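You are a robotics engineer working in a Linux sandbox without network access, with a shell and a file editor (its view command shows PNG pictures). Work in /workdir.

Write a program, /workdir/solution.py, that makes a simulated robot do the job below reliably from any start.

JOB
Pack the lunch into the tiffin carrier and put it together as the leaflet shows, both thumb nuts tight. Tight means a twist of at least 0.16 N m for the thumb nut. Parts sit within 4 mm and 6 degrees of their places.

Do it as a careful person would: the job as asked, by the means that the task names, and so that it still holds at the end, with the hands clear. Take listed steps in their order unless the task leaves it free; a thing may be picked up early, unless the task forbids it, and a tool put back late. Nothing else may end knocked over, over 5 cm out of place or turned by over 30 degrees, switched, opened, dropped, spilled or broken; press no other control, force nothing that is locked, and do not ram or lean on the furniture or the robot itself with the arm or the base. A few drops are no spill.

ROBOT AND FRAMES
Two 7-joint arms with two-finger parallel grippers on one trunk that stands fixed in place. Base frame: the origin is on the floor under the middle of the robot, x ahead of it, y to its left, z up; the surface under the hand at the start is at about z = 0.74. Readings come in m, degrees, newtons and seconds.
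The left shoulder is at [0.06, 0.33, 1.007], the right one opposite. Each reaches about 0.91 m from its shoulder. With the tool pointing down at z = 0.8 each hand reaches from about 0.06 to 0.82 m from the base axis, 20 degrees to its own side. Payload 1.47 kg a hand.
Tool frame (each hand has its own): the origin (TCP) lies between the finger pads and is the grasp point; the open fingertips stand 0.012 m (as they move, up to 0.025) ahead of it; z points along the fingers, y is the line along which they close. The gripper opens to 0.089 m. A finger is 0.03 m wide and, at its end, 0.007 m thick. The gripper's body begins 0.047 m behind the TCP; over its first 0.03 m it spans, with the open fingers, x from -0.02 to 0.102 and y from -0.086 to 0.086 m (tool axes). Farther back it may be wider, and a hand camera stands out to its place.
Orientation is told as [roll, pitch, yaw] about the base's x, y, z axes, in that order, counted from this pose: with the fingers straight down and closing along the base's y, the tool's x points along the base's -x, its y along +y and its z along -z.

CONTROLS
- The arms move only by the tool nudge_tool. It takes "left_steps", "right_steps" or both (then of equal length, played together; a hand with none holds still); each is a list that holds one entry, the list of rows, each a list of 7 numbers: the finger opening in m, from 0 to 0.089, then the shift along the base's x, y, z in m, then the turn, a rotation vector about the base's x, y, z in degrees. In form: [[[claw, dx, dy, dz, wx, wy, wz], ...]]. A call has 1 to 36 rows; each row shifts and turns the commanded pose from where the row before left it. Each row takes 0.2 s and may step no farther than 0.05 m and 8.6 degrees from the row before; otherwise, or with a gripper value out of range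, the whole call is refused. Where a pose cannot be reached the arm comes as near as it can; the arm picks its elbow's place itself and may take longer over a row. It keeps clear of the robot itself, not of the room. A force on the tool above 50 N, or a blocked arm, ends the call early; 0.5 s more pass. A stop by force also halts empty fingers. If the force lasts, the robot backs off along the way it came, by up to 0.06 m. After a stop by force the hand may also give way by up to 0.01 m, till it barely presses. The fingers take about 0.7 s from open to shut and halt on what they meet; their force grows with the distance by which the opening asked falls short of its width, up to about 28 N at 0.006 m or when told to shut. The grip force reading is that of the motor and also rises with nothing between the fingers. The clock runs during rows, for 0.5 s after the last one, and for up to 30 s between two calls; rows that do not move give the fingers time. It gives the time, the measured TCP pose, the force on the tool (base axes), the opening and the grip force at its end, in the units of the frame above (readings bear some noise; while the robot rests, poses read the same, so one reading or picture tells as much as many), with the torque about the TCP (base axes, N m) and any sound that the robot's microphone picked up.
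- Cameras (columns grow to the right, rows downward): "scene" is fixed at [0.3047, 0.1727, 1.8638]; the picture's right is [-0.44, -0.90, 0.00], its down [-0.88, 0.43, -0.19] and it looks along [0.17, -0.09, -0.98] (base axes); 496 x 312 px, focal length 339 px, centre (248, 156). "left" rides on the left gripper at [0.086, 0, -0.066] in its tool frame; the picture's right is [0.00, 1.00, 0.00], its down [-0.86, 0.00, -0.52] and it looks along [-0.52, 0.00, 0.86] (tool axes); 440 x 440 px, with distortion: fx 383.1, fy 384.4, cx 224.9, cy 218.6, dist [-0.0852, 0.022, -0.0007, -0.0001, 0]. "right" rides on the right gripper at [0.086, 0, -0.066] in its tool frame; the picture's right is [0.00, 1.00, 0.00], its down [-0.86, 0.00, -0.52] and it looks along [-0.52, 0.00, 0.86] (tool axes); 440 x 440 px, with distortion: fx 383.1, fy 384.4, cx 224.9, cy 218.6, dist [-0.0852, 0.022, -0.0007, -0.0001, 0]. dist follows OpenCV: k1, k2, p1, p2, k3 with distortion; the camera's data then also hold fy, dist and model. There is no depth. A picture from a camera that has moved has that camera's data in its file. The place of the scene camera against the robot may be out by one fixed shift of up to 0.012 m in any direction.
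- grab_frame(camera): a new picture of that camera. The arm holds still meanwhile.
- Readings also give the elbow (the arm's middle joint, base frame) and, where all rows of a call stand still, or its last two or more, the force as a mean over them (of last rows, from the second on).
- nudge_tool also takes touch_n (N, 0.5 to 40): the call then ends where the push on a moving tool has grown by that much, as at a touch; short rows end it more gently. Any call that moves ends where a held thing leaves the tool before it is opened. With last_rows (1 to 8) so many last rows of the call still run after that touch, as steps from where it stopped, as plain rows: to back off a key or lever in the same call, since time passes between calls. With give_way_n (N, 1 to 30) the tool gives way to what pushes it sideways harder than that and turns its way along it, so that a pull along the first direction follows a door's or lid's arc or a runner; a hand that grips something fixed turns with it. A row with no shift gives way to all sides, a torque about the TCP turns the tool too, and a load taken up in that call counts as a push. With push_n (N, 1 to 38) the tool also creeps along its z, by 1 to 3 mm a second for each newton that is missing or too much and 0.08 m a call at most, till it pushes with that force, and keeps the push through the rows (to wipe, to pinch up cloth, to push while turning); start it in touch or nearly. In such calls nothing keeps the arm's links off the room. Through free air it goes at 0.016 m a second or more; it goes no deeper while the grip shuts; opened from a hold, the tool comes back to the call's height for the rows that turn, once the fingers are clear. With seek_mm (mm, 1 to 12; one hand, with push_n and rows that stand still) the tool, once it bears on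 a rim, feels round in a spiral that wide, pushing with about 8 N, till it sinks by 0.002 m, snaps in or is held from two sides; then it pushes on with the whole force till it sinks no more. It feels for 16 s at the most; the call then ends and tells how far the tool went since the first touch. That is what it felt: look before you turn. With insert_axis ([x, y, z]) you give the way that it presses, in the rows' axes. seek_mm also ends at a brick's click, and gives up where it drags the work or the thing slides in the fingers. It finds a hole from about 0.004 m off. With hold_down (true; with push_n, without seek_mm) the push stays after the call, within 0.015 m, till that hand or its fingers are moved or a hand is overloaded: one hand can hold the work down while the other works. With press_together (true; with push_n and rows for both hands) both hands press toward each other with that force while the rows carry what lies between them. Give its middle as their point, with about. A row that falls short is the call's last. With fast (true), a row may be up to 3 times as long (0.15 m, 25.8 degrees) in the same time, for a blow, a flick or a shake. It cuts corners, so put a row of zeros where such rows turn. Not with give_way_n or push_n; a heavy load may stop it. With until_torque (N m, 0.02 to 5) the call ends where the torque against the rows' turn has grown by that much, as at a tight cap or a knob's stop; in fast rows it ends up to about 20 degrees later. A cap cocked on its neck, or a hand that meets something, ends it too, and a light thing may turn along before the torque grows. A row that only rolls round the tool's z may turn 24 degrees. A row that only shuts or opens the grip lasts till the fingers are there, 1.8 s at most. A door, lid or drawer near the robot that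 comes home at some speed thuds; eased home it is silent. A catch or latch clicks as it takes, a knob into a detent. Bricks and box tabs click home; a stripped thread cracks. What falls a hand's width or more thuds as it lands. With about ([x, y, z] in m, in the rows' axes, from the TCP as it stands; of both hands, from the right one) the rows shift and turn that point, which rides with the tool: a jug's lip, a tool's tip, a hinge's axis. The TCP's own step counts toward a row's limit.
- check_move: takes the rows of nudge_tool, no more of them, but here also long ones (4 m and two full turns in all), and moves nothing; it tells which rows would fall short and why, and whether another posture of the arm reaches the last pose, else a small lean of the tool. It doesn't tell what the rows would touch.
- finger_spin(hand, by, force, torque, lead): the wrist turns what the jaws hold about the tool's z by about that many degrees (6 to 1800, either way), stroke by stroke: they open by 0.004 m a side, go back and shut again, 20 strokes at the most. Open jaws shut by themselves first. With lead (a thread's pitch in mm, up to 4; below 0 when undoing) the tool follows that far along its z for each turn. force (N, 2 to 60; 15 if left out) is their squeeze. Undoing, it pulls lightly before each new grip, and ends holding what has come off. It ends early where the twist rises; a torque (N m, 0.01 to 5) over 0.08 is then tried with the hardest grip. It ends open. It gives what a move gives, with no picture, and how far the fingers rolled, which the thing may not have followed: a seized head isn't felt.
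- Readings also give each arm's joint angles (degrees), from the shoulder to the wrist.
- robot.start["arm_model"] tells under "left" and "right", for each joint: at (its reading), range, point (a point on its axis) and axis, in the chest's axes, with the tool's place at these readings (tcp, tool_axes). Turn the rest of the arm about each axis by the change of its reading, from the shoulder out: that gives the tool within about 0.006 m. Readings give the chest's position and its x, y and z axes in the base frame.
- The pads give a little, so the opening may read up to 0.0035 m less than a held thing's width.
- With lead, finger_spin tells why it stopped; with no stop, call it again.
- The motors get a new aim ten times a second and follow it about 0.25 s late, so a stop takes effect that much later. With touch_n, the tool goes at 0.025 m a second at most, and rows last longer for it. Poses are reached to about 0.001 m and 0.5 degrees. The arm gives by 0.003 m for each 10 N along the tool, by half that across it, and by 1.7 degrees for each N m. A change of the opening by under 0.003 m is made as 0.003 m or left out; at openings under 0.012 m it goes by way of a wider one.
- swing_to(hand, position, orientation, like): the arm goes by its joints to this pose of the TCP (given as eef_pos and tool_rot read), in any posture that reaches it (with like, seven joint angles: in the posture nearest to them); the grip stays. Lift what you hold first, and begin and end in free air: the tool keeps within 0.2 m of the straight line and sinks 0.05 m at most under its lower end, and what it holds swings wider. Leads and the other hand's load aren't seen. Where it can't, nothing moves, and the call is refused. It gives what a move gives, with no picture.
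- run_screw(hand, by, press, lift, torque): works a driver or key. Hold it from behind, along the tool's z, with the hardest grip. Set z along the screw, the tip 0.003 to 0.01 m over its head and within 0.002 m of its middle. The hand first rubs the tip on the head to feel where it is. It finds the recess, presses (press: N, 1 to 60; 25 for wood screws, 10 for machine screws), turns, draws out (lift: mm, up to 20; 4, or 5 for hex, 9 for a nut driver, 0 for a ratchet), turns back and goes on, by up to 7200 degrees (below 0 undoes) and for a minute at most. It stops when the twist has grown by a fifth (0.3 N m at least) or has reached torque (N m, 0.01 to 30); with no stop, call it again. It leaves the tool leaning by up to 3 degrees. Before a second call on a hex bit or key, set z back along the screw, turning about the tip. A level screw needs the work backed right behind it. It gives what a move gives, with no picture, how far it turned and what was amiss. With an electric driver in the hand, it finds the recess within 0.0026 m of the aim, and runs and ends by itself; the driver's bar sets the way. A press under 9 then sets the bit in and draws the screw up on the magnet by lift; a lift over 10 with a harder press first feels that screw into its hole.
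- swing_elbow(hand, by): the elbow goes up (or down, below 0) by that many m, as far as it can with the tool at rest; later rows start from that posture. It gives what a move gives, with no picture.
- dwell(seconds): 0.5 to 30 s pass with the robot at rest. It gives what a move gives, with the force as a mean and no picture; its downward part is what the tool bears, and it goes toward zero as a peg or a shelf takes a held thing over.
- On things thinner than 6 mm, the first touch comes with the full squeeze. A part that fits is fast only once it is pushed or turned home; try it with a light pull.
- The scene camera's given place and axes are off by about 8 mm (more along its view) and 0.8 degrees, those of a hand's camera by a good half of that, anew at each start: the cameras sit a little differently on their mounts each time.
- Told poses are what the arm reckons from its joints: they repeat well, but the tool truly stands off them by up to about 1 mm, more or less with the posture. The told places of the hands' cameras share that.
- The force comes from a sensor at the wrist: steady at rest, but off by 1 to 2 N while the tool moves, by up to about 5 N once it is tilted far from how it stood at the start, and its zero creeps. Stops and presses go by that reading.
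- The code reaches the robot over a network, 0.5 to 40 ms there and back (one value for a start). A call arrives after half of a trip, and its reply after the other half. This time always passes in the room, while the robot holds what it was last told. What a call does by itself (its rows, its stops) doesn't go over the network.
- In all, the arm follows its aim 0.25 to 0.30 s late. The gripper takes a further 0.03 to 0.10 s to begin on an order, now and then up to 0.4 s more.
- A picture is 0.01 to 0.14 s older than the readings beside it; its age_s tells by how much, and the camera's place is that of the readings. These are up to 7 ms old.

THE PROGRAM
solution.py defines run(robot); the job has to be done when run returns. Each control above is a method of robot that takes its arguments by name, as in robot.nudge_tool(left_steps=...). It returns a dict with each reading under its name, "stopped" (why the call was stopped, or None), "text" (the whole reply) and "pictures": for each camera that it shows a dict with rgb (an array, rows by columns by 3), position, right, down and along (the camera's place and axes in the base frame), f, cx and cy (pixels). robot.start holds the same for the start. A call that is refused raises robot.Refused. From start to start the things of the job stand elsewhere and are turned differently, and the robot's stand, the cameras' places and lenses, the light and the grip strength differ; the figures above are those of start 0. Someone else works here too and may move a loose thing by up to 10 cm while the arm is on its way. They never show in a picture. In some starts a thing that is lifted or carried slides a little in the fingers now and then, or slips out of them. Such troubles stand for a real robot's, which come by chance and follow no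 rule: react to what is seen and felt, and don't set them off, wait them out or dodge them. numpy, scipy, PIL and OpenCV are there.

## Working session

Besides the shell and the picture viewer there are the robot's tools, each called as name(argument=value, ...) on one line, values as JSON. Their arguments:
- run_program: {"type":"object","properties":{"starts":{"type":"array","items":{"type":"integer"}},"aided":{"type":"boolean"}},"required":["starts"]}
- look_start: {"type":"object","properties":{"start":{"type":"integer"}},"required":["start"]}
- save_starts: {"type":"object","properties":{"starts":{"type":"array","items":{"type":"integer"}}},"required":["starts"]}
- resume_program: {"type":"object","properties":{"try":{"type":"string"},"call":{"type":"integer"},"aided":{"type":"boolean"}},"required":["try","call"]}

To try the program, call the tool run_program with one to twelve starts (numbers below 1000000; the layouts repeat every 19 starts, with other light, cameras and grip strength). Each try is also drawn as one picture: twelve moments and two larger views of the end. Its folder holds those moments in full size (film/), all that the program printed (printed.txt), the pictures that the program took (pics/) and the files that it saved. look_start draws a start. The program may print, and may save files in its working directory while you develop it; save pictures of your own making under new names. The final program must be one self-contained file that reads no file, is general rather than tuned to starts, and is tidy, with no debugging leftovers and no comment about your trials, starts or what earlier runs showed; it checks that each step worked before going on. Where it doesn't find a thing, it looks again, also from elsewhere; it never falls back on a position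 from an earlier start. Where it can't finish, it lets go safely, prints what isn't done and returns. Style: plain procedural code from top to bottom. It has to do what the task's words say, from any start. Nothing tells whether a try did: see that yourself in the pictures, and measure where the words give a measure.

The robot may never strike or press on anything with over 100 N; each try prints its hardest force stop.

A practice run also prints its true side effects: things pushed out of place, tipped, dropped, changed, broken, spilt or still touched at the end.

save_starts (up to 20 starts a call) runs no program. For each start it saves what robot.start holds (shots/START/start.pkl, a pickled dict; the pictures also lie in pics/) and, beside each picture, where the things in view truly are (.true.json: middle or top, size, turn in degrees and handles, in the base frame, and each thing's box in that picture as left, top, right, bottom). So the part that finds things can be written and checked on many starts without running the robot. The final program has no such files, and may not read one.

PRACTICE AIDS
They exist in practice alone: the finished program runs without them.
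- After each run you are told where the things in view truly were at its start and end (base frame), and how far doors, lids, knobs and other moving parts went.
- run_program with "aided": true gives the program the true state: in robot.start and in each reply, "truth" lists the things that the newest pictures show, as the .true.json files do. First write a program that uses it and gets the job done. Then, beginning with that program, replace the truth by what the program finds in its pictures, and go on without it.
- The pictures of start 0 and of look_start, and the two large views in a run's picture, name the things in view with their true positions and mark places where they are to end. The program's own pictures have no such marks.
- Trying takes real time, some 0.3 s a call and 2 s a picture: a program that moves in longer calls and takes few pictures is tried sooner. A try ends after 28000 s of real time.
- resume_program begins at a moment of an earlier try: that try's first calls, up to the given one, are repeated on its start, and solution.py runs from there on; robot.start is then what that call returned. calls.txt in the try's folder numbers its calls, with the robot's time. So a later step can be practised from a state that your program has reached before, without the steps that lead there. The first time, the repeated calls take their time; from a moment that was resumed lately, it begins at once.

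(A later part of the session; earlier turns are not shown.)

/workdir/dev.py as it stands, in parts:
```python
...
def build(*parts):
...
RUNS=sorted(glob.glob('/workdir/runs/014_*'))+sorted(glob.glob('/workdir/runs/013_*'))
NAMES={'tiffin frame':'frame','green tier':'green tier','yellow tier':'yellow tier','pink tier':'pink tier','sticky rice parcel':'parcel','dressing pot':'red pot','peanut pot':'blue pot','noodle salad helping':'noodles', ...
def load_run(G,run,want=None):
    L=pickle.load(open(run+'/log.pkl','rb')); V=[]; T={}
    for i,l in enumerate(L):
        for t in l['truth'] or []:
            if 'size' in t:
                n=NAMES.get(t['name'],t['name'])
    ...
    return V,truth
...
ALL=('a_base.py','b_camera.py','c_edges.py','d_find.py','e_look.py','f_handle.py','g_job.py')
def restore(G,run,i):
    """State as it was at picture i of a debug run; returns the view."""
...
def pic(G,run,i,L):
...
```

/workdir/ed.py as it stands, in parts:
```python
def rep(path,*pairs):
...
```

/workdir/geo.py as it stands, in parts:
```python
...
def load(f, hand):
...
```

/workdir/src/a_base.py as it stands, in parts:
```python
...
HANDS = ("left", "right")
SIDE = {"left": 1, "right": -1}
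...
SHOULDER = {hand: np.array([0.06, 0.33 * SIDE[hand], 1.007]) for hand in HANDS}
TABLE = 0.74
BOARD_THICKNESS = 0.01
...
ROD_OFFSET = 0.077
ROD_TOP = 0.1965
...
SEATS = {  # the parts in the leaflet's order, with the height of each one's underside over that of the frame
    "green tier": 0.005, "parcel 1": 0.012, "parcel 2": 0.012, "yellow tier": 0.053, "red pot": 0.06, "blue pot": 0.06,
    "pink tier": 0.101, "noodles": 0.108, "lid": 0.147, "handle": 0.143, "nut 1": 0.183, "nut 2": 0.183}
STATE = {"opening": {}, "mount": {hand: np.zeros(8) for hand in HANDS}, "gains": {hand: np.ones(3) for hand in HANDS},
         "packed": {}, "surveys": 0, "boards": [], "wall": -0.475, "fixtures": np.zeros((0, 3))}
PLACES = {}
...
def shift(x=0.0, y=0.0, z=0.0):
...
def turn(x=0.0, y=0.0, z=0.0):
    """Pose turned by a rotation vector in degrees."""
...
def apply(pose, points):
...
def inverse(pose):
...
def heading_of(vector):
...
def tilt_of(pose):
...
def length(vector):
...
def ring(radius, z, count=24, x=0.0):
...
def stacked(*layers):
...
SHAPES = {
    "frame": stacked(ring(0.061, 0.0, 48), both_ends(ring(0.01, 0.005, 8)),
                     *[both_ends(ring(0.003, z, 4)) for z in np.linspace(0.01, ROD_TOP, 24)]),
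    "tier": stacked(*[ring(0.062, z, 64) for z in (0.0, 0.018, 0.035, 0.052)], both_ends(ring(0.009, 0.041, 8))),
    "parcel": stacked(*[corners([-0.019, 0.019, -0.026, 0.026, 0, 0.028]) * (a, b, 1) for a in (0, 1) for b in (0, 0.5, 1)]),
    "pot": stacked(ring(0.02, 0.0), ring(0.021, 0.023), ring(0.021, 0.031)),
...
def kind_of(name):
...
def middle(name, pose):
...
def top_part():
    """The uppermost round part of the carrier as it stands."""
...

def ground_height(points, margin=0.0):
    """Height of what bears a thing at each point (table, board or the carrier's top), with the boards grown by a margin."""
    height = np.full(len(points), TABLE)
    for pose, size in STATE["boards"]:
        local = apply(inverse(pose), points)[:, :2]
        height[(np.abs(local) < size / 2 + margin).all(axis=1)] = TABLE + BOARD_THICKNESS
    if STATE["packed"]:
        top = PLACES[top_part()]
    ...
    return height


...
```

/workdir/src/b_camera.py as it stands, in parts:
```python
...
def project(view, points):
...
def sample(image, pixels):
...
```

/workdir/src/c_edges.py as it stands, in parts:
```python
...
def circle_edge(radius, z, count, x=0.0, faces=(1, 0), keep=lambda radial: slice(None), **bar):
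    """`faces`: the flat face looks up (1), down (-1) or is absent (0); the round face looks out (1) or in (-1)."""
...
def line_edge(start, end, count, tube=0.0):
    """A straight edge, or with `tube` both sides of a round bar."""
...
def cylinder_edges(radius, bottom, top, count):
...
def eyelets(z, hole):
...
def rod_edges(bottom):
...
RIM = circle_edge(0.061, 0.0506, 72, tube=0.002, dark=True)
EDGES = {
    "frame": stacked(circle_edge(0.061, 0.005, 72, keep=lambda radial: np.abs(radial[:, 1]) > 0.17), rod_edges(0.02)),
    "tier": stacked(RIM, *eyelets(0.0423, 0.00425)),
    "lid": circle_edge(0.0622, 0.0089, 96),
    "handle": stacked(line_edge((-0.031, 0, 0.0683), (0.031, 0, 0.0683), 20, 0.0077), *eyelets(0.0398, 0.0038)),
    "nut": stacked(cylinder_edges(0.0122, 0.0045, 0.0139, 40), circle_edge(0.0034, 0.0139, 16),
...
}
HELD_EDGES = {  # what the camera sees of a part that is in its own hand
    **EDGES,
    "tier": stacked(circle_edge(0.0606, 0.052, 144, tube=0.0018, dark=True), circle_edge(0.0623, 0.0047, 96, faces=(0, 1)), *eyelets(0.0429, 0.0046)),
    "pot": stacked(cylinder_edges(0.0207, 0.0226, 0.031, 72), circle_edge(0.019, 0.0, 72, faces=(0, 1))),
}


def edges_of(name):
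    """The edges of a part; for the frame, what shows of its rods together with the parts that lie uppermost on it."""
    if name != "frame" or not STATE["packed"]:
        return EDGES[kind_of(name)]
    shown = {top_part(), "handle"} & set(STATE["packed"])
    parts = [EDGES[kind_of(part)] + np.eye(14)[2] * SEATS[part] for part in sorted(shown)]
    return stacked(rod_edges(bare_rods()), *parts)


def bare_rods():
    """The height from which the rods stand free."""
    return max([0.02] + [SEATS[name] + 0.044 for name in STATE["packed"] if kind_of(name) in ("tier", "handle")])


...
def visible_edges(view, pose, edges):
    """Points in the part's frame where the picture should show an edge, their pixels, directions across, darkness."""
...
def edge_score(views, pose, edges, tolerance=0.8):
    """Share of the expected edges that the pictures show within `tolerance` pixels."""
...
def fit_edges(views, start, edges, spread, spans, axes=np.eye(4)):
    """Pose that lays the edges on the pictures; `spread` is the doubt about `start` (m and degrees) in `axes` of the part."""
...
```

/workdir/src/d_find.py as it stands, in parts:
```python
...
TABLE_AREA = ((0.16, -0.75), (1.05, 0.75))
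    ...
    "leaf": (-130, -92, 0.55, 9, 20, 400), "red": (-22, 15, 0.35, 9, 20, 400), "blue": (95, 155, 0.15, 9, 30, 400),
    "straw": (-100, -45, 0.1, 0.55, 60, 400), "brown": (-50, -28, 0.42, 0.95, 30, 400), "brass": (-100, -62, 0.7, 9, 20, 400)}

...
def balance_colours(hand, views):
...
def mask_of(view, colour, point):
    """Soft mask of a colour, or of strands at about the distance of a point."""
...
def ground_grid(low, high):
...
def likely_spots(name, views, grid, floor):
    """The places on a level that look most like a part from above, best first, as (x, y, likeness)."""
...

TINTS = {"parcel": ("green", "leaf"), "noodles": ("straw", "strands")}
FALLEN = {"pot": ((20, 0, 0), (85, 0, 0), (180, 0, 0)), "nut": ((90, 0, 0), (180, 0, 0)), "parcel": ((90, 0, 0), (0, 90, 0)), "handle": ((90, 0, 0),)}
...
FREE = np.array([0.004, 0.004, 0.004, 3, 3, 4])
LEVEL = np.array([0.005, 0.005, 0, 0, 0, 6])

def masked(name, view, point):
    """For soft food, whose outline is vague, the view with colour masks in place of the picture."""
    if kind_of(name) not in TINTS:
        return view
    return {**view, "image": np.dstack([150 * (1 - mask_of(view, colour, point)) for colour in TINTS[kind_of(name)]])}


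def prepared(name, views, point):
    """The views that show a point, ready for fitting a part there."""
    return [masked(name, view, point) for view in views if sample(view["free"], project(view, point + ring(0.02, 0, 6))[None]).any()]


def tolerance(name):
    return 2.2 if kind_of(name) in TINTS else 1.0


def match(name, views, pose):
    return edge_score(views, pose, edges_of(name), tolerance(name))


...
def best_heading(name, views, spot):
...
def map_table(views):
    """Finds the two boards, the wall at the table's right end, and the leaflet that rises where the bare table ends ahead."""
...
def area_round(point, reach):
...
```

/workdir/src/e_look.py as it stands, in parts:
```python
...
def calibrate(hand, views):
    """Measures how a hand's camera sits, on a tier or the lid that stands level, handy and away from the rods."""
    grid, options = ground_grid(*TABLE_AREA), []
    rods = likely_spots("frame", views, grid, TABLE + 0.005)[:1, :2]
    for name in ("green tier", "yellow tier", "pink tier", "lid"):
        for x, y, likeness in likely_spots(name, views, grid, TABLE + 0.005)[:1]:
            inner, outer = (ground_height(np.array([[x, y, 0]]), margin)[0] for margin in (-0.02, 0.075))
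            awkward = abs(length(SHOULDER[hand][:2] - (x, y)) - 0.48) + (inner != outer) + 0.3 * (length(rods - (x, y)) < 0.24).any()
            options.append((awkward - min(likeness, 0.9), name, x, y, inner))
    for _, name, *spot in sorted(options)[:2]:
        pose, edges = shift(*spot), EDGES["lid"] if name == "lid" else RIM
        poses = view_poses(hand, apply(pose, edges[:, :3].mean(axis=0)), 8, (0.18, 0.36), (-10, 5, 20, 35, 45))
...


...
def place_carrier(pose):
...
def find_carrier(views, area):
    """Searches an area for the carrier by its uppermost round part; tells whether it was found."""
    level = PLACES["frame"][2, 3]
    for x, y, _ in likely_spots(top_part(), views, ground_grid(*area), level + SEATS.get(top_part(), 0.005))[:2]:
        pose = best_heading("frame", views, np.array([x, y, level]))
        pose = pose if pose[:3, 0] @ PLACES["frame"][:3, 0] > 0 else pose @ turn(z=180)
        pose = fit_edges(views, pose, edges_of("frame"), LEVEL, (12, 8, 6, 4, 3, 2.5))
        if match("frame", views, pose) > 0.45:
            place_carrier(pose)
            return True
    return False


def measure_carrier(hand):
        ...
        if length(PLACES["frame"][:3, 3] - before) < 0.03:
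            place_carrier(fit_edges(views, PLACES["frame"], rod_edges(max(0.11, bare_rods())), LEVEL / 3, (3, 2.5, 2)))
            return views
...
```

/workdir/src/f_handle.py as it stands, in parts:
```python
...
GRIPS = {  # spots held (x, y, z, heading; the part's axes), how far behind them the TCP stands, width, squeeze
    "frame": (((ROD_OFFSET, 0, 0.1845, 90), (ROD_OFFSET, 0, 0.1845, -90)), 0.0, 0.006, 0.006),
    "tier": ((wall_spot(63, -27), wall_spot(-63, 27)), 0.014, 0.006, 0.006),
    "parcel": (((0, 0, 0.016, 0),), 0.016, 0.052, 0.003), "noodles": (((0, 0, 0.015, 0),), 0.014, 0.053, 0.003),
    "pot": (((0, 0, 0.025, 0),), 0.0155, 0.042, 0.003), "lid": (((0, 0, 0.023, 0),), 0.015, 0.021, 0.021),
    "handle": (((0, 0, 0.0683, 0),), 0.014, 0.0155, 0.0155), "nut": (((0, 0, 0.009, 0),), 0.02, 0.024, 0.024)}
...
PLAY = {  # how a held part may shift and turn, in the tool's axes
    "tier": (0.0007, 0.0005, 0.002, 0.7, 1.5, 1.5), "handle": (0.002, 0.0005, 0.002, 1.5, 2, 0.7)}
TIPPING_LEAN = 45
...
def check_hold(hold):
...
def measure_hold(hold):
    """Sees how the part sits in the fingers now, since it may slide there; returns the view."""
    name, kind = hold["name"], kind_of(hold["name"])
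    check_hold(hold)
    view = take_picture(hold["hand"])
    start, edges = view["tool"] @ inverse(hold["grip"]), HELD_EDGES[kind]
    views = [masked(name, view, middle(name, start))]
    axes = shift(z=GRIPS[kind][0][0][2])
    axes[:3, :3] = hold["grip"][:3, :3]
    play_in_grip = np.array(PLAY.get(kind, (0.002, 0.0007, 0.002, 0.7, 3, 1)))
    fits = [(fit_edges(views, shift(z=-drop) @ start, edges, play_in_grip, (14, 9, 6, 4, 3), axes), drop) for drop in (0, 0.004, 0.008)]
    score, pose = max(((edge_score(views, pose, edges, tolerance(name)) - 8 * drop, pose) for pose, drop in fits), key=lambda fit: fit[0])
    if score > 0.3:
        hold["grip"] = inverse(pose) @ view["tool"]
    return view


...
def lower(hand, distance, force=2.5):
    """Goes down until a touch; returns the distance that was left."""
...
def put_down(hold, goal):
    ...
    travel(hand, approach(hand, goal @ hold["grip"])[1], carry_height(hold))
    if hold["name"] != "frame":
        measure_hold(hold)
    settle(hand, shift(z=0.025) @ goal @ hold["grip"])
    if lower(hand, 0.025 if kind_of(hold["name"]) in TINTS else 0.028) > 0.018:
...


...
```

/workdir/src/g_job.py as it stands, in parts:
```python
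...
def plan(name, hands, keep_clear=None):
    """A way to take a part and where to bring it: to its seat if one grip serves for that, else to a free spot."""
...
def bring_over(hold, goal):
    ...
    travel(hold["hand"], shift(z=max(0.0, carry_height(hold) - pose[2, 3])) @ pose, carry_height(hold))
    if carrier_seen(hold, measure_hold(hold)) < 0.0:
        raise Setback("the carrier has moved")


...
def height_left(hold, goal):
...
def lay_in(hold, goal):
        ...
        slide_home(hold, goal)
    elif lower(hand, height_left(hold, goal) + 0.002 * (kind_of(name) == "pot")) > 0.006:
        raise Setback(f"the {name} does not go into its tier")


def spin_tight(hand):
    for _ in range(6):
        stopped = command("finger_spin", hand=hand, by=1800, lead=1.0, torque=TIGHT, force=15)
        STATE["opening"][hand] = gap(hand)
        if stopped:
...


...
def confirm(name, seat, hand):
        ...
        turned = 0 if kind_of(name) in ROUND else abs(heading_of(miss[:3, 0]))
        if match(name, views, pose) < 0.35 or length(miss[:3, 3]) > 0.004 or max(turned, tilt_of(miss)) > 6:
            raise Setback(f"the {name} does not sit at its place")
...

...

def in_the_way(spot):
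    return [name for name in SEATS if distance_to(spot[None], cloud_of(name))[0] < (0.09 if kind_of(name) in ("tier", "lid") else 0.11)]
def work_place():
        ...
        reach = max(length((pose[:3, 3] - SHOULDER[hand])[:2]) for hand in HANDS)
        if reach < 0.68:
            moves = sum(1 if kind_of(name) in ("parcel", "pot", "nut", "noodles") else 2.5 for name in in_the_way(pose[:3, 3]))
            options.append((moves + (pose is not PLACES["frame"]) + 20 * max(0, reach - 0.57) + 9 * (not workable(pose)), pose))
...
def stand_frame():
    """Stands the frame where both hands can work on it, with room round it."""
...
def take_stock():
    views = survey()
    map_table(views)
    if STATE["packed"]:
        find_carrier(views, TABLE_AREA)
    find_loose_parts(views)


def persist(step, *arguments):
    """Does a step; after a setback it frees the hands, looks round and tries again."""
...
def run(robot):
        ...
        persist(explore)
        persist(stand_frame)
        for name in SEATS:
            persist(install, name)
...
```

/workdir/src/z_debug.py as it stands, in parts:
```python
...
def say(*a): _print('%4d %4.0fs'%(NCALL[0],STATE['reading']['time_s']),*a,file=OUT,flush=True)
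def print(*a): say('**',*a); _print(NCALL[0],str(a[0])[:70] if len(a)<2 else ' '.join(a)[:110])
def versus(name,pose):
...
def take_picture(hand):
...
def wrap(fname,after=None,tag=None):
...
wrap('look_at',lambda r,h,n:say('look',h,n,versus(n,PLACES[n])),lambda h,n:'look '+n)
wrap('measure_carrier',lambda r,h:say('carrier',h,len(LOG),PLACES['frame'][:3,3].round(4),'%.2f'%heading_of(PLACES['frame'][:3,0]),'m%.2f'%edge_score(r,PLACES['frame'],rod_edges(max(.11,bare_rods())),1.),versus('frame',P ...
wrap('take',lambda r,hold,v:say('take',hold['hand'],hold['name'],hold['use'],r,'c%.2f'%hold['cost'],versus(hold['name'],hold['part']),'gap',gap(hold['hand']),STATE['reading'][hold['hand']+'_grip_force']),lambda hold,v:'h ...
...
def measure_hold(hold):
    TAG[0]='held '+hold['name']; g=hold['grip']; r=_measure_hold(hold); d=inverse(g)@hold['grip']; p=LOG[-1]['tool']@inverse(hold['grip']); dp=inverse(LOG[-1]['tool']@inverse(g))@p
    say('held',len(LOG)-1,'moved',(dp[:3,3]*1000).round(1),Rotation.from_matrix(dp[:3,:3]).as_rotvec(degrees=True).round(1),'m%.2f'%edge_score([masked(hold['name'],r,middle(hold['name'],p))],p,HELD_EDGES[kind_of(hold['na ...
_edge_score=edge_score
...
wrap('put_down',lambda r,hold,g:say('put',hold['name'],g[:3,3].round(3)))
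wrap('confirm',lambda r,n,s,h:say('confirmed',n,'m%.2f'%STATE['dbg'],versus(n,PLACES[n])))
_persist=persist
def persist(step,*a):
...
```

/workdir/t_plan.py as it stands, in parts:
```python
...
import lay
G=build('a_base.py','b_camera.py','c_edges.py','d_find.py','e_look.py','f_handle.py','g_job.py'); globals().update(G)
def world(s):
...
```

```bash
cd /workdir && cat > t3.py <<'E'
from dev import *
G=build(*ALL); globals().update(G); np.set_printoptions(precision=3,suppress=True,linewidth=160)
g=ground_grid(*TABLE_AREA)
def likeness_alone(views,pose,edges):
    views=[v for v in views if len(visible_edges(v,pose,edges)[0])>0.7*len(edges)]
    return np.sort([0,0]+[edge_score([v],fit_edges([v],pose,edges,2*FREE*(1,1,1,.1,.1,0),(24,6,4,3)),edges,1.0) for v in views])[-2]
for run in sorted(glob.glob('runs/016*'))+RUNS[1:2]+RUNS[4:6]:
    L=pickle.load(open(run+'/log.pkl','rb')); STATE['mount']={h:np.zeros(8) for h in HANDS}; V=[pic(G,run,i,L) for i in range(13) if L[i]['tag']=='survey']; T={NAMES.get(t['name']):t for v in V for t in v['truth']}
    out=run[-11:]
    for h in HANDS:
        STATE['gains'][h]=np.ones(3); W=[v for v in V if v['hand']==h]; balance_colours(h,W); out+='\n   '
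        for n in ("green tier", "yellow tier", "pink tier", "lid"):
            for x,y,l in likely_spots(n,W,g,TABLE+.005)[:2]:
                e=length(np.array(T[n]['centre'][:2])-(x,y)) if n in T else 1
                out+=' %s %.2f/%.2f%s'%(n[0],l,likeness_alone(W,shift(x,y,.75),EDGES['lid'] if n=='lid' else RIM),'(%.0f)'%(e*1e3) if e<.04 else '!')
    print(out)
E
python t3.py
```

```text
/016_start0
    g 1.50/0.78(6) g 0.80/0.86! y 0.96/0.86(5) y 0.72/0.83! p 1.22/0.83(6) p 0.72/0.86! l 0.60/0.87! l 0.59/0.88!
    g 0.31/0.19! g 0.30/0.00! y 0.46/0.00(1) y 0.29/0.83! p 0.29/0.83! p 0.26/0.00! l 1.02/1.00(2) l 0.52/0.00!
016_start12
    g 1.40/0.79(8) g 0.76/0.77! y 1.23/0.77(3) y 0.66/0.83! p 1.15/0.83(4) p 0.66/0.77! l 0.64/0.85! l 0.58/0.96!
    g 0.29/0.00! g 0.26/0.68! y 0.29/0.00! y 0.27/0.00! p 0.29/0.00! p 0.26/0.68! l 0.92/1.00(6) l 0.54/0.00!
016_start14
    g 1.29/0.90(6) g 0.77/0.93! y 0.96/0.93(7) y 0.63/0.94! p 1.14/0.94(7) p 0.66/0.93! l 0.52/0.00! l 0.51/0.52!
    g 0.32/0.12! g 0.32/0.00! y 0.43/0.00(7) y 0.28/0.76! p 0.28/0.76! p 0.26/0.00! l 0.86/1.00(4) l 0.63/0.88!
/016_start3
    g 1.40/0.00(5) g 0.78/0.88! y 1.34/0.88(3) y 0.67/0.88! p 1.19/0.88(5) p 0.71/0.88! l 0.62/0.92! l 0.61/0.79!
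    g 0.38/0.00! g 0.35/0.75! y 0.38/0.00! y 0.35/0.75! p 0.38/0.00! p 0.35/0.75! l 0.89/1.00(4) l 0.58/0.00!
/016_start4
    g 1.22/0.83(3) g 0.81/0.92! y 0.97/0.92(2) y 0.66/0.92! p 1.08/0.92(4) p 0.69/0.92! l 0.57/0.56! l 0.57/0.00!
    g 0.32/0.00! g 0.30/0.76! y 0.32/0.00! y 0.30/0.76! p 0.34/0.00(9) p 0.32/0.00! l 0.90/1.00(4) l 0.53/0.00!
/016_start6
    g 1.29/0.89(4) g 0.79/0.92! y 1.04/0.92(6) y 0.71/0.83! p 1.16/0.83(6) p 0.71/0.92! l 0.58/0.00! l 0.57/0.64!
    g 0.51/0.81! g 0.35/0.00! y 0.51/0.81! y 0.35/0.00! p 0.51/0.81! p 0.35/0.00! l 0.68/0.00! l 0.67/1.00(6)
/014_start1
    g 1.34/0.85(2) g 0.83/0.94! y 0.91/0.94(1) y 0.74/0.00! p 1.12/0.00(0) p 0.72/0.94! l 0.55/0.68! l 0.53/0.94!
    g 0.76/0.00! g 0.31/0.65! y 0.76/0.00(5) y 0.31/0.65! p 0.63/0.00! p 0.40/0.00(6) l 1.22/1.00(2) l 0.47/0.00!
014_start23
    g 1.27/0.86(9) g 0.85/0.94! y 0.98/0.94(8) y 0.71/0.93! p 1.13/0.93(6) p 0.72/0.94! l 0.57/0.64! l 0.50/0.96!
    g 0.33/0.72! g 0.31/0.00! y 0.33/0.72! y 0.29/0.00! p 0.33/0.72! p 0.29/0.00! l 1.09/1.00(10) l 0.63/0.00!
014_start25
    g 1.26/0.85(6) g 0.77/0.85! y 0.94/0.88(3) y 0.69/0.85! p 1.17/0.85(7) p 0.62/0.88! l 0.64/0.00! l 0.61/0.91!
    g 0.37/0.72! g 0.31/0.00! y 0.37/0.72! y 0.31/0.00! p 0.37/0.72! p 0.31/0.00! l 1.13/0.92(6) l 0.59/0.00!
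```

```bash
cd /workdir && python - <<'E'
from ed import rep
rep('d_find.py','''"straw": (-100, -45, 0.1, 0.55, 60, 400), ''','''"straw": (-100, -45, 0.1, 0.55, 60, 400), "tan": (-110, -30, 0.2, 0.9, 20, 400),
    ''','''"noodles": ("straw", "strands")''','''"noodles": ("tan", "strands")''')
rep('c_edges.py','''HELD_EDGES = {  # what the camera sees of a part that is in its own hand
    **EDGES,
''','''HELD_EDGES = {  # what the camera sees of a part that is in its own hand
    "lid": EDGES["lid"], "nut": EDGES["nut"],
''','''    "pot": stacked(cylinder_edges(0.0207, 0.0226, 0.031, 72), circle_edge(0.019, 0.0, 72, faces=(0, 1))),
''','''    "handle": stacked(*eyelets(0.0398, 0.0041)[:2], *[line_edge((0.04, y, 0.04), (0.066, y, 0.04), 12) for y in (0.0062, -0.0062)],
                      line_edge((0, 0, 0.0683), (0.028, 0, 0.0683), 12, 0.0078), line_edge((0.0327, -0.004, 0.0735), (0.0327, 0.004, 0.0735), 12),
                      line_edge((0.0373, -0.005, 0.04), (0.0373, 0.005, 0.04), 8)),
''',
'''def edges_of(name):
    """The edges of a part; for the frame, what shows of its rods together with the parts that lie uppermost on it."""
    if name != "frame" or not STATE["packed"]:
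        return EDGES[kind_of(name)]
    shown = {top_part(), "handle"} & set(STATE["packed"])
    parts = [EDGES[kind_of(part)] + np.eye(14)[2] * SEATS[part] for part in sorted(shown)]
    return stacked(rod_edges(bare_rods()), *parts)


def bare_rods():
    """The height from which the rods stand free."""
    return max([0.02] + [SEATS[name] + 0.044 for name in STATE["packed"] if kind_of(name) in ("tier", "handle")])
''','''def carrier_edges(parts, lowest):
    """Edges of the rods, as far as they stand free over a height, and of some packed parts, with the nuts that are on."""
    bare = max([lowest] + [SEATS[name] + 0.044 for name in STATE["packed"] if kind_of(name) in ("tier", "handle")])
    edges = stacked(rod_edges(bare), *[EDGES[kind_of(part)] + np.eye(14)[2] * SEATS[part] for part in parts if part in STATE["packed"]])
    for seat in [seat[:3, 3] for name, seat in STATE["packed"].items() if kind_of(name) == "nut"]:
        edges = stacked(edges[length(edges[:, :2] - seat[:2]) > 0.012], EDGES["nut"] + np.r_[seat, np.zeros(11)])
    return edges


def edges_of(name):
    """The edges of a part; for the frame, those of its rods together with the parts that lie uppermost on it."""
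    return carrier_edges((top_part(), "handle"), 0.02) if name == "frame" and STATE["packed"] else EDGES[kind_of(name)]
''')
rep('e_look.py',
'''    """Measures how a hand's camera sits, on a tier or the lid that stands level, handy and away from the rods."""
    grid, options = ground_grid(*TABLE_AREA), []
    rods = likely_spots("frame", views, grid, TABLE + 0.005)[:1, :2]
    for name in ("green tier", "yellow tier", "pink tier", "lid"):
        for x, y, likeness in likely_spots(name, views, grid, TABLE + 0.005)[:1]:
            inner, outer = (ground_height(np.array([[x, y, 0]]), margin)[0] for margin in (-0.02, 0.075))
            awkward = abs(length(SHOULDER[hand][:2] - (x, y)) - 0.48) + (inner != outer) + 0.3 * (length(rods - (x, y)) < 0.24).any()
            options.append((awkward - min(likeness, 0.9), name, x, y, inner))
    for _, name, *spot in sorted(options)[:2]:
''','''    """Measures how a hand's camera sits, on a tier or the lid that stands level and handy."""
    grid, options = ground_grid(*TABLE_AREA), []
    for name in ("green tier", "yellow tier", "pink tier", "lid"):
        for x, y, likeness in likely_spots(name, views, grid, TABLE + 0.005)[:3]:
            inner, outer = (ground_height(np.array([[x, y, 0]]), margin)[0] for margin in (-0.02, 0.075))
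            awkward = abs(length(SHOULDER[hand][:2] - (x, y)) - 0.48) + 0.3 * (inner != outer) + (SIDE[hand] * y < 0)
            if likeness > (0.55 if name == "lid" else 0.85):
                options.append((awkward - 2 * min(likeness, 0.9), name, x, y, inner))
    for _, name, *spot in sorted(options)[:3]:
''',
'''    map_table(views)
    for hand in HANDS:
        if not''','''    map_table(views)
    for x, y, _ in likely_spots("frame", views, ground_grid(*TABLE_AREA), TABLE + 0.005)[:1]:
        STATE["fixtures"] = stacked(STATE["fixtures"], *[ring(ROD_OFFSET, z, 24, x) + (0, y, TABLE) for z in np.linspace(0, ROD_TOP, 12)])
    for hand in HANDS:
        if not''',
'''    """Searches an area for the carrier by its uppermost round part; tells whether it was found."""
    level = PLACES["frame"][2, 3]
    for x, y, _ in likely_spots(top_part(), views, ground_grid(*area), level + SEATS.get(top_part(), 0.005))[:2]:
        pose = best_heading("frame", views, np.array([x, y, level]))
        pose = pose if pose[:3, 0] @ PLACES["frame"][:3, 0] > 0 else pose @ turn(z=180)
        pose = fit_edges(views, pose, edges_of("frame"), LEVEL, (12, 8, 6, 4, 3, 2.5))
        if match("frame", views, pose) > 0.45:
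            place_carrier(pose)
            return True
    return False
''','''    """Finds the carrier where it was, else in an area by its uppermost part; tells whether it was found."""
    def fitted(start):
        pose = fit_edges(views, start, edges_of("frame"), LEVEL, (12, 8, 6, 4, 3, 2.5))
        return match("frame", views, pose), pose if pose[:3, 0] @ PLACES["frame"][:3, 0] > 0 else pose @ turn(z=180)
    fits, level = [fitted(PLACES["frame"])], PLACES["frame"][2, 3]
    if fits[0][0] < 0.6:
        mark = "handle" if "handle" in STATE["packed"] else top_part()
        for x, y, _ in likely_spots(mark, views, ground_grid(*area), level + SEATS.get(mark, 0.005))[:2]:
            fits.append(fitted(best_heading("frame", views, np.array([x, y, bearing_level(x, y)]))))
    score, pose = max(fits, key=lambda fit: fit[0])
    if score > 0.42:
        place_carrier(pose)
    return score > 0.42
''','rod_edges(max(0.11, bare_rods()))','carrier_edges((), 0.11)')
rep('a_base.py','''def ground_height(points, margin=0.0):
    """Height of what bears a thing at each point (table, board or the carrier's top), with the boards grown by a margin."""
    height = np.full(len(points), TABLE)
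    for pose, size in STATE["boards"]:
        local = apply(inverse(pose), points)[:, :2]
        height[(np.abs(local) < size / 2 + margin).all(axis=1)] = TABLE + BOARD_THICKNESS
''','''def table_height(points, margin=0.0):
    """Height of the table or board at each point, with the boards grown by a margin."""
    height = np.full(len(points), TABLE)
    for pose, size in STATE["boards"]:
        local = apply(inverse(pose), points)[:, :2]
        height[(np.abs(local) < size / 2 + margin).all(axis=1)] = TABLE + BOARD_THICKNESS
    return height


def ground_height(points, margin=0.0):
    """Height of what bears a thing at each point: the table, a board or the carrier's top."""
    height = table_height(points, margin)
''')
rep('e_look.py','np.array([x, y, bearing_level(x, y)])','np.array([x, y, table_height(np.array([[x, y, 0]]))[0]])')
rep('f_handle.py','''    view = take_picture(hold["hand"])
    start, edges = view["tool"] @ inverse(hold["grip"]), HELD_EDGES[kind]
    views = [masked(name, view, middle(name, start))]
    axes = shift(z=GRIPS[kind][0][0][2])
    axes[:3, :3] = hold["grip"][:3, :3]
    play_in_grip = np.array(PLAY.get(kind, (0.002, 0.0007, 0.002, 0.7, 3, 1)))
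    fits = [(fit_edges(views, shift(z=-drop) @ start, edges, play_in_grip, (14, 9, 6, 4, 3), axes), drop) for drop in (0, 0.004, 0.008)]
    score, pose = max(((edge_score(views, pose, edges, tolerance(name)) - 8 * drop, pose) for pose, drop in fits), key=lambda fit: fit[0])
    if score > 0.3:
        hold["grip"] = inverse(pose) @ view["tool"]
    return view
''','''    view = take_picture(hold["hand"])
    if kind in HELD_EDGES and tilt_of(hold["part"]) < 45:
        start, edges, axes = view["tool"] @ inverse(hold["grip"]), HELD_EDGES[kind], shift(z=GRIPS[kind][0][0][2])
        axes[:3, :3] = hold["grip"][:3, :3]
        fits = [(fit_edges([view], shift(z=-drop) @ start, edges, np.array(PLAY[kind]), (14, 9, 6, 4, 3), axes), drop) for drop in (0, 0.004, 0.008)]
        score, pose = max(((edge_score([view], pose, edges, 1.0) - 8 * drop, pose) for pose, drop in fits), key=lambda fit: fit[0])
        if score > 0.4:
            hold["grip"] = inverse(pose) @ view["tool"]
    return view
''','''    name, kind = hold["name"], kind_of(hold["name"])
    check_hold(hold)
''','''    kind = kind_of(hold["name"])
    check_hold(hold)
''','''"handle": (0.002, 0.0005, 0.002, 1.5, 2, 0.7)}''','''"handle": (0.0005, 0.0005, 0.002, 1, 1, 0.5),
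    "lid": (0.001, 0.0005, 0.002, 1, 2, 0), "nut": (0.0007, 0.0005, 0.001, 0.7, 2, 0)}''',
'''    if hold["name"] != "frame":
        measure_hold(hold)
''','''    measure_hold(hold)
''')
rep('g_job.py','''    elif lower(hand, height_left(hold, goal) + 0.002 * (kind_of(name) == "pot")) > 0.006:''','''    elif lower(hand, height_left(hold, goal) + 0.002 * (kind_of(name) == "pot")) > 0.014:''',
'''        if reach < 0.68:
''','''        if reach < 0.68 and stands_level(pose):
''',
'''def in_the_way(spot):''','''def stands_level(pose):
    foot = apply(pose, SHAPES["frame"][:64])
    margin = 0.0 if pose is PLACES["frame"] else 0.008
    return tilt_of(pose) < 1 and np.ptp(np.r_[table_height(foot, margin), table_height(foot[:48], -0.02)]) == 0


def in_the_way(spot):''',
'''        if match(name, views, pose) < 0.35 or length(miss[:3, 3]) > 0.004 or max(turned, tilt_of(miss)) > 6:''',
'''        distance, angle = (0.005, 10) if kind_of(name) in TINTS else (0.004, 6)
        if match(name, views, pose) < 0.35 or length(miss[:3, 3] * (1, 1, 1.6)) > distance or max(turned, tilt_of(miss)) > angle:''',
'''    for _ in range(6):
        hand = plan(name, HANDS)[0]["hand"]
''','''    if not STATE["packed"]:
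        stand_frame()
    for _ in range(6):
        hand = plan(name, HANDS)[0]["hand"]
''','''        persist(stand_frame)
''','')
rep('d_find.py','''def masked(name, view, point):
    """For soft food, whose outline is vague, the view with colour masks in place of the picture."""
    if kind_of(name) not in TINTS:
        return view
    return {**view, "image": np.dstack([150 * (1 - mask_of(view, colour, point)) for colour in TINTS[kind_of(name)]])}


def prepared(name, views, point):
    """The views that show a point, ready for fitting a part there."""
    return [masked(name, view, point) for view in views if sample(view["free"], project(view, point + ring(0.02, 0, 6))[None]).any()]


def tolerance(name):
    return 2.2 if kind_of(name) in TINTS else 1.0


def match(name, views, pose):
    return edge_score(views, pose, edges_of(name), tolerance(name))
''','''def prepared(name, views, point):
    """The views that show a point; for soft food with colour masks in place of the picture, since its outline is vague."""
    views = [view for view in views if sample(view["free"], project(view, point + ring(0.02, 0, 6))[None]).any()]
    if kind_of(name) not in TINTS:
        return views
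    return [{**view, "image": np.dstack([150 * (1 - mask_of(view, colour, point)) for colour in TINTS[kind_of(name)]])} for view in views]


def match(name, views, pose):
    return edge_score(views, pose, edges_of(name), 2.2 if kind_of(name) in TINTS else 1.0)
''')
rep('z_debug.py',"""'m%.2f'%edge_score([masked(hold['name'],r,middle(hold['name'],p))],p,HELD_EDGES[kind_of(hold['name'])],tolerance(hold['name']))""","""'m%.2f'%edge_score([r],p,HELD_EDGES.get(kind_of(hold['name']),RIM),1.)""",
"""'m%.2f'%edge_score(r,PLACES['frame'],rod_edges(max(.11,bare_rods())),1.)""","""'m%.2f/%.2f'%(match('frame',r,PLACES['frame']),edge_score(r,PLACES['frame'],carrier_edges((),.11),1.))""",
"""wrap('confirm',lambda r,n,s,h:say('confirmed',n,'m%.2f'%STATE['dbg'],versus(n,PLACES[n])))
""","""_confirm=confirm; _fit_edges=fit_edges
def fit_edges(*a): STATE['dbgp']=_fit_edges(*a); return STATE['dbgp']
def confirm(n,s,h):
    try: _confirm(n,s,h)
    finally: m=inverse(PLACES['frame']@s)@STATE['dbgp']; say('confirm',n,'m%.2f'%STATE['dbg'],'fit',(m[:3,3]*1e3).round(1),'%.0f t%.0f'%(heading_of(m[:3,0]),tilt_of(m)),'seat',versus(n,PLACES['frame']@s).split('err')[-1])
""")
E
./mk.sh src/z_debug.py; (timeout 560 python t_plan.py 0 > o0 2>&1 &) ; timeout 560 python t_plan.py 1 > o1 2>&1; sleep 8; cat o0 o1 | cut -c1-200
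cat > t3.py <<'E'
from dev import *
G=build(*ALL); globals().update(G); np.set_printoptions(precision=4,suppress=True,linewidth=160)
V=[restore(G,'runs/016_start3',i) for i in (134,135,136)]; P=PLACES['frame']; print(list(STATE['packed']),match('frame',V,P))
PLACES['frame']=shift(.06,.03)@P; print(find_carrier(V,area_round(PLACES['frame'][:3,3],.15)),PLACES['frame'][:3,3],P[:3,3])
E
python t3.py
```

```text
1568 solution.py
0 2s [0.56 0.03 0.74] 102 dL0.58 dR0.62: Flf gr:L p1:R p2:L yr:L rt:R bt:R pr:L ns:R ld:R he:R n1:R(move)R n2:R
2 3s [0.51 0.05 0.74] 108 dL0.53 dR0.59: Frf gr:L p1:L p2:R yr:L rt:R bt:R pr:L ns:R ld:R he:R n1:R(move)R n2:R(move)R
4 3s [0.54 0.08 0.74] 119 dL0.54 dR0.64: <parcel 2 l> <nut 2 r> Flf gr:L p1:R(move)R p2:R yr:L rt:R(turn)R(tip)R bt:R pr:L ns:R ld:R he:R n1:L(move)L n2:R
6 3s [0.54 0.03 0.74] 102 dL0.57 dR0.61: <parcel 2 l> Flf gr:L p1:R p2:L yr:L rt:R bt:R pr:L ns:R ld:R he:R n1:R n2:R(turn)R(tip)R
8 4s [0.46 0.15 0.74] 125 dL0.44 dR0.62: Flf gr:L p1:R p2:R(move)R yr:L rt:L bt:L pr:L ns:R(move)L ld:R he:R n1:R(move)R n2:R(move)R
10 3s [0.56 0.08 0.74] 119 dL0.56 dR0.65: Frf gr:L p1:L p2:L yr:L rt:R(move)R bt:L pr:L ns:L ld:R he:R n1:L n2:L
12 3s [ 0.53 -0.05  0.75] 74 dL0.60 dR0.55: <red pot l> <noodles l> Flf gr:L p1:L p2:R yr:L rt:L bt:R pr:L ns:L ld:R he:R n1:L n2:L(move)L
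14 2s [0.56 0.01 0.74] -91 stay dL0.60 dR0.61: gr:L p1:R p2:R yr:L rt:R(move)R bt:R pr:L ns:R ld:R he:R n1:R n2:L
16 2s [0.53 0.   0.74] 91 dL0.57 dR0.57: <parcel 2 l> Flf gr:L p1:R p2:R(move)R yr:L rt:R bt:L pr:L ns:R ld:R he:R n1:R n2:R
18 3s [ 0.54 -0.05  0.75] 74 dL0.61 dR0.56: <noodles l> Flf gr:L p1:L p2:R yr:L rt:R bt:L pr:L ns:L ld:R he:R n1:R n2:L(move)L
1 3s [0.53 0.   0.74] 91 dL0.57 dR0.57: Frf gr:L p1:L p2:R(move)R yr:L rt:R bt:R pr:L ns:R ld:R he:R n1:R n2:R(move)R
3 3s [0.42 0.12 0.74] -79 stay dL0.41 dR0.57: gr:L p1:R p2:R yr:L rt:L bt:R(move)R pr:L ns:L ld:R he:R n1:R(move)R n2:R(move)R
5 3s [0.5  0.05 0.74] 108 dL0.52 dR0.58: Frf gr:L p1:R p2:R yr:L rt:R bt:R pr:L ns:R ld:R he:R n1:R(move)R n2:R(move)R
7 3s [0.34 0.15 0.74] 125 dL0.33 dR0.55: Frf gr:L p1:L(move)L p2:R yr:L rt:L bt:R pr:L ns:R ld:R he:R n1:L n2:R(move)R
9 2s [0.53 0.02 0.74] 96 dL0.56 dR0.58: Frf gr:L p1:R p2:R yr:L rt:R(move)R bt:L pr:L ns:R ld:R he:R n1:R n2:R
11 2s [0.54 0.   0.74] 91 dL0.58 dR0.59: Flf gr:L p1:R p2:R yr:R rt:R bt:R pr:L ns:R ld:R he:R n1:R(move)R n2:R
13 2s [0.56 0.02 0.74] 96 dL0.59 dR0.61: Flf gr:L p1:R p2:R(move)R yr:L rt:R bt:R pr:L ns:R ld:R he:R n1:R n2:L(move)L
15 3s [0.48 0.13 0.74] 125 dL0.47 dR0.62: Frf gr:L p1:R(move)R p2:R yr:R rt:L bt:R(move)R pr:L ns:L ld:R he:R n1:L n2:L(move)L
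17 3s [0.51 0.11 0.74] 125 dL0.50 dR0.63: <parcel 1 r> <nut 2 l> Flf gr:L p1:R p2:L(move)L yr:L rt:L bt:R pr:L ns:L ld:R he:R n1:R n2:L
['green tier', 'parcel 1', 'parcel 2', 'yellow tier', 'red pot', 'blue pot', 'pink tier', 'noodles', 'lid', 'handle'] 0.6146666666666667
True [0.416  0.1191 0.74  ] [0.4158 0.1189 0.74  ]
```

run_program(starts=[0,1,3,4,6,7], aided=true)

```text
start 0: the program ran to its end; ended at 1765 s after 1176 calls; force stops 0; side effects: none; picture: runs/017_start0/film.png
truly, at the start (base frame, m): tiffin frame middle [0.596, 0.069, 0.838], turned -32.0 degrees; green tier middle [0.408, 0.451, 0.776], turned -153.0 degrees; yellow tier middle [0.634, 0.271, 0.776], turned -11.0 degrees; pink tier middle [0.657, 0.457, 0.776], turned 14.0 degrees; sticky rice parcel middle [0.423, -0.163, 0.764], turned 107.0 degrees; dressing pot middle [0.395, -0.271, 0.765], turned -109.0 degrees; sticky rice parcel middle [0.42, 0.003, 0.754], turned 122.0 degrees; peanut pot middle [0.39, -0.391, 0.76], turned 72.0 degrees; noodle salad helping middle [0.523, -0.135, 0.765], turned 87.0 degrees; tiffin lid middle [0.554, -0.302, 0.764], turned 87.0 degrees; carrying handle middle [0.665, -0.208, 0.788], turned 87.0 degrees; thumb nut middle [0.748, -0.041, 0.747], turned 174.0 degrees; thumb nut middle [0.584, -0.137, 0.757], turned 162.0 degrees; lunch board middle [0.538, -0.231, 0.745], turned -93.0 degrees; tier board middle [0.532, 0.354, 0.745], turned -86.0 degrees
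truly, at the end (base frame, m): tiffin frame middle [0.56, 0.022, 0.838], turned -83.0 degrees; green tier middle [0.56, 0.021, 0.771], turned -84.0 degrees; yellow tier middle [0.56, 0.023, 0.819], turned -83.0 degrees; pink tier middle [0.56, 0.023, 0.867], turned -83.0 degrees; noodle salad helping middle [0.559, 0.023, 0.863], turned 97.0 degrees; tiffin lid middle [0.56, 0.023, 0.901], turned 124.0 degrees; carrying handle middle [0.56, 0.022, 0.921], turned 97.0 degrees; thumb nut middle [0.569, -0.055, 0.93], turned 127.0 degrees; thumb nut middle [0.551, 0.098, 0.93], turned -87.0 degrees; tier board middle [0.532, 0.354, 0.745], turned -86.0 degrees
1171 The carrier is packed and both nuts are tight.

start 1: the program ran to its end; ended at 1752 s after 1227 calls; force stops 0; side effects: none; picture: runs/017_start1/film.png
truly, at the start (base frame, m): tiffin frame middle [0.634, -0.022, 0.838], turned 176.0 degrees; green tier middle [0.466, 0.349, 0.776], turned -133.0 degrees; yellow tier middle [0.529, 0.171, 0.776], turned -178.0 degrees; pink tier middle [0.754, 0.304, 0.776], turned -54.0 degrees; sticky rice parcel middle [0.665, 0.089, 0.76], turned -88.0 degrees; dressing pot middle [0.417, -0.074, 0.755], turned -129.0 degrees; sticky rice parcel middle [0.404, -0.378, 0.759], turned -80.0 degrees; peanut pot middle [0.643, -0.301, 0.765], turned 178.0 degrees; noodle salad helping middle [0.528, -0.198, 0.765], turned -142.0 degrees; tiffin lid middle [0.595, -0.402, 0.764], turned 86.0 degrees; carrying handle middle [0.706, -0.308, 0.788], turned 86.0 degrees; thumb nut middle [0.641, -0.126, 0.747], turned 77.0 degrees; thumb nut middle [0.767, -0.207, 0.747], turned 43.0 degrees; lunch board middle [0.579, -0.331, 0.745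], turned -94.0 degrees; tier board middle [0.607, 0.25, 0.745], turned -88.0 degrees
truly, at the end (base frame, m): tiffin frame middle [0.525, 0.003, 0.838], turned 89.0 degrees; green tier middle [0.525, 0.002, 0.771], turned -92.0 degrees; yellow tier middle [0.525, 0.003, 0.819], turned 89.0 degrees; pink tier middle [0.525, 0.003, 0.867], turned -91.0 degrees; noodle salad helping middle [0.527, 0.008, 0.863], turned -91.0 degrees; tiffin lid middle [0.526, 0.003, 0.901], turned 131.0 degrees; carrying handle middle [0.526, 0.003, 0.921], turned 89.0 degrees; thumb nut middle [0.526, 0.08, 0.93], turned 130.0 degrees; thumb nut middle [0.524, -0.074, 0.93], turned -21.0 degrees
1222 The carrier is packed and both nuts are tight.

start 3: the program ran to its end; ended at 1642 s after 1166 calls; force stops 0; side effects: none; picture: runs/017_start3/film.png
truly, at the start (base frame, m): tiffin frame middle [0.416, 0.119, 0.838], turned -79.0 degrees; green tier middle [0.326, 0.511, 0.776], turned -159.0 degrees; yellow tier middle [0.343, 0.323, 0.776], turned -90.0 degrees; pink tier middle [0.562, 0.433, 0.776], turned 111.0 degrees; sticky rice parcel middle [0.414, -0.335, 0.759], turned 6.0 degrees; dressing pot middle [0.5, -0.038, 0.765], turned 138.0 degrees; sticky rice parcel middle [0.267, 0.111, 0.754], turned 126.0 degrees; peanut pot middle [0.293, -0.344, 0.755], turned 97.0 degrees; noodle salad helping middle [0.42, -0.065, 0.765], turned 90.0 degrees; tiffin lid middle [0.469, -0.208, 0.764], turned 1.0 degrees; carrying handle middle [0.565, -0.13, 0.788], turned 90.0 degrees; thumb nut middle [0.261, -0.22, 0.747], turned 165.0 degrees; thumb nut middle [0.336, -0.192, 0.757], turned 68.0 degrees; lunch board middle [0.44,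 -0.16, 0.745], turned -90.0 degrees; tier board middle [0.44, 0.416, 0.745], turned -89.0 degrees
truly, at the end (base frame, m): tiffin frame middle [0.791, 0.297, 0.838], turned -145.0 degrees; green tier middle [0.79, 0.297, 0.771], turned 35.0 degrees; yellow tier middle [0.791, 0.296, 0.819], turned -145.0 degrees; pink tier middle [0.792, 0.297, 0.869], turned 35.0 degrees; tiffin lid middle [0.793, 0.296, 0.903], turned -1.0 degrees; carrying handle middle [0.79, 0.296, 0.922], turned 35.0 degrees; thumb nut middle [0.728, 0.253, 0.93], turned -179.0 degrees; thumb nut middle [0.336, -0.192, 0.757], turned 68.0 degrees; tier board middle [0.439, 0.418, 0.745], turned -88.0 degrees
961 Setback: the nut did not come tight: the grip shut on nothing.
1017 Setback: the carrier is not where it was.
1071 Setback: the carrier is not where it was.
1116 Setback: the right camera cannot be brought to see [0.79 0.3  0.89].
1161 Setback: the right camera cannot be brought to see [0.79 0.3  0.89].
1161 Not done (gave up after 5 attempts): nut 1, nut 2

start 4: the program ran to its end; ended at 1944 s after 1434 calls; force stops 0; side effects: none; picture: runs/017_start4/film.png
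truly, at the start (base frame, m): tiffin frame middle [0.642, 0.112, 0.838], turned -113.0 degrees; green tier middle [0.541, 0.513, 0.776], turned -111.0 degrees; yellow tier middle [0.557, 0.33, 0.776], turned -176.0 degrees; pink tier middle [0.737, 0.346, 0.776], turned 86.0 degrees; sticky rice parcel middle [0.692, -0.049, 0.764], turned 89.0 degrees; dressing pot middle [0.462, -0.209, 0.76], turned -87.0 degrees; sticky rice parcel middle [0.486, 0.13, 0.754], turned -77.0 degrees; peanut pot middle [0.613, -0.344, 0.755], turned -136.0 degrees; noodle salad helping middle [0.62, -0.065, 0.765], turned 90.0 degrees; tiffin lid middle [0.66, -0.23, 0.764], turned 90.0 degrees; carrying handle middle [0.765, -0.13, 0.788], turned 90.0 degrees; thumb nut middle [0.83, 0.029, 0.747], turned 123.0 degrees; thumb nut middle [0.478, 0.045, 0.747], turned -87.0 degrees; tier board middle [0.632, 0.412, 0.745], turned -86.0 degrees; lunch board middle [0.64, -0.16, 0.745], turned -90.0 degrees
truly, at the end (base frame, m): tiffin frame middle [0.669, 0.269, 0.838], turned -53.0 degrees; green tier middle [0.668, 0.269, 0.771], turned 127.0 degrees; yellow tier middle [0.668, 0.27, 0.819], turned 126.0 degrees; pink tier middle [0.669, 0.271, 0.869], turned -53.0 degrees; tiffin lid middle [0.67, 0.271, 0.904], turned 127.0 degrees; carrying handle middle [0.67, 0.268, 0.923], turned 127.0 degrees; thumb nut middle [0.83, 0.029, 0.747], turned 123.0 degrees; thumb nut middle [0.715, 0.207, 0.929], turned 119.0 degrees; tier board middle [0.636, 0.495, 0.745], turned -89.0 degrees
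550 Setback: the yellow tier is not held as it should be.
1211 Setback: the nut did not come tight: the grip shut on nothing.
1267 Setback: the carrier is not where it was.
1321 Setback: the carrier is not where it was.
1375 Setback: the carrier is not where it was.
1429 Setback: the carrier is not where it was.
1429 Not done (gave up after 5 attempts): nut 1, nut 2

start 6: the program ran to its end; ended at 1948 s after 1441 calls; force stops 0; side effects: none; picture: runs/017_start6/film.png
truly, at the start (base frame, m): tiffin frame middle [0.673, 0.101, 0.838], turned -78.0 degrees; green tier middle [0.558, 0.462, 0.776], turned 179.0 degrees; yellow tier middle [0.554, 0.308, 0.776], turned 179.0 degrees; pink tier middle [0.761, 0.47, 0.776], turned 154.0 degrees; sticky rice parcel middle [0.543, -0.412, 0.754], turned -5.0 degrees; dressing pot middle [0.694, -0.131, 0.765], turned 109.0 degrees; sticky rice parcel middle [0.466, 0.094, 0.754], turned 152.0 degrees; peanut pot middle [0.63, -0.385, 0.755], turned -99.0 degrees; noodle salad helping middle [0.62, -0.115, 0.765], turned 90.0 degrees; tiffin lid middle [0.66, -0.28, 0.764], turned 90.0 degrees; carrying handle middle [0.765, -0.18, 0.788], turned 90.0 degrees; thumb nut middle [0.458, -0.148, 0.747], turned -156.0 degrees; thumb nut middle [0.477, -0.349, 0.752], turned 88.0 degrees; lunch board middle [0.64, -0.21, 0.745], turned -90.0 degrees; tier board middle [0.636, 0.383, 0.745], turned -91.0 degrees
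truly, at the end (base frame, m): tiffin frame middle [0.635, 0.161, 0.838], turned -76.0 degrees; green tier middle [0.635, 0.161, 0.771], turned 104.0 degrees; yellow tier middle [0.635, 0.162, 0.819], turned 104.0 degrees; pink tier middle [0.635, 0.163, 0.869], turned -76.0 degrees; tiffin lid middle [0.636, 0.163, 0.903], turned 140.0 degrees; carrying handle middle [0.635, 0.16, 0.923], turned 104.0 degrees; thumb nut middle [0.653, 0.087, 0.93], turned 97.0 degrees; thumb nut middle [0.477, -0.349, 0.752], turned 88.0 degrees; tier board middle [0.639, 0.397, 0.745], turned -91.0 degrees
701 Setback: the noodles is not held as it should be.
781 Setback: the noodles is not held as it should be.
858 Setback: the noodles is not held as it should be.
938 Setback: the noodles is not held as it should be.
1256 Setback: the carrier is not where it was.
1301 Setback: there is no way to take the nut 1.
1346 Setback: there is no way to take the nut 1.
1391 Setback: there is no way to take the nut 1.
1436 Setback: the right camera cannot be brought to see [0.64 0.16 0.89].
1436 Not done (gave up after 5 attempts): nut 1, nut 2

start 7: the program ran to its end; ended at 1876 s after 1287 calls; force stops 0; side effects: none; picture: runs/017_start7/film.png
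truly, at the start (base frame, m): tiffin frame middle [0.504, 0.11, 0.838], turned -88.0 degrees; green tier middle [0.351, 0.474, 0.776], turned 180.0 degrees; yellow tier middle [0.355, 0.298, 0.776], turned 166.0 degrees; pink tier middle [0.531, 0.395, 0.776], turned 90.0 degrees; sticky rice parcel middle [0.391, 0.026, 0.754], turned 115.0 degrees; dressing pot middle [0.497, -0.037, 0.765], turned 150.0 degrees; sticky rice parcel middle [0.617, -0.087, 0.754], turned 176.0 degrees; peanut pot middle [0.618, -0.217, 0.755], turned -71.0 degrees; noodle salad helping middle [0.42, -0.065, 0.765], turned 90.0 degrees; tiffin lid middle [0.46, -0.23, 0.764], turned 90.0 degrees; carrying handle middle [0.565, -0.13, 0.788], turned 90.0 degrees; thumb nut middle [0.634, 0.225, 0.747], turned 141.0 degrees; thumb nut middle [0.324, -0.336, 0.747], turned 106.0 degrees; lunch board middle [0.44, -0.16, 0.745], turned -90.0 degrees; tier board middle [0.431, 0.396, 0.745], turned -90.0 degrees; tiffin leaflet middle [0.792, 0.117, 0.873], turned -82.0 degrees
truly, at the end (base frame, m): tiffin frame middle [0.35, 0.16, 0.838], turned -78.0 degrees; green tier middle [0.35, 0.16, 0.771], turned 102.0 degrees; yellow tier middle [0.35, 0.16, 0.819], turned 102.0 degrees; pink tier middle [0.351, 0.161, 0.867], turned -78.0 degrees; tiffin lid middle [0.351, 0.162, 0.902], turned 120.0 degrees; carrying handle middle [0.35, 0.161, 0.921], turned 103.0 degrees; thumb nut middle [0.333, 0.235, 0.93], turned -59.0 degrees; thumb nut middle [0.366, 0.085, 0.93], turned 58.0 degrees; tier board middle [0.431, 0.396, 0.745], turned -90.0 degrees
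906 Setback: the fingers met something at the nut 1.
1282 The carrier is packed and both nuts are tight.
```

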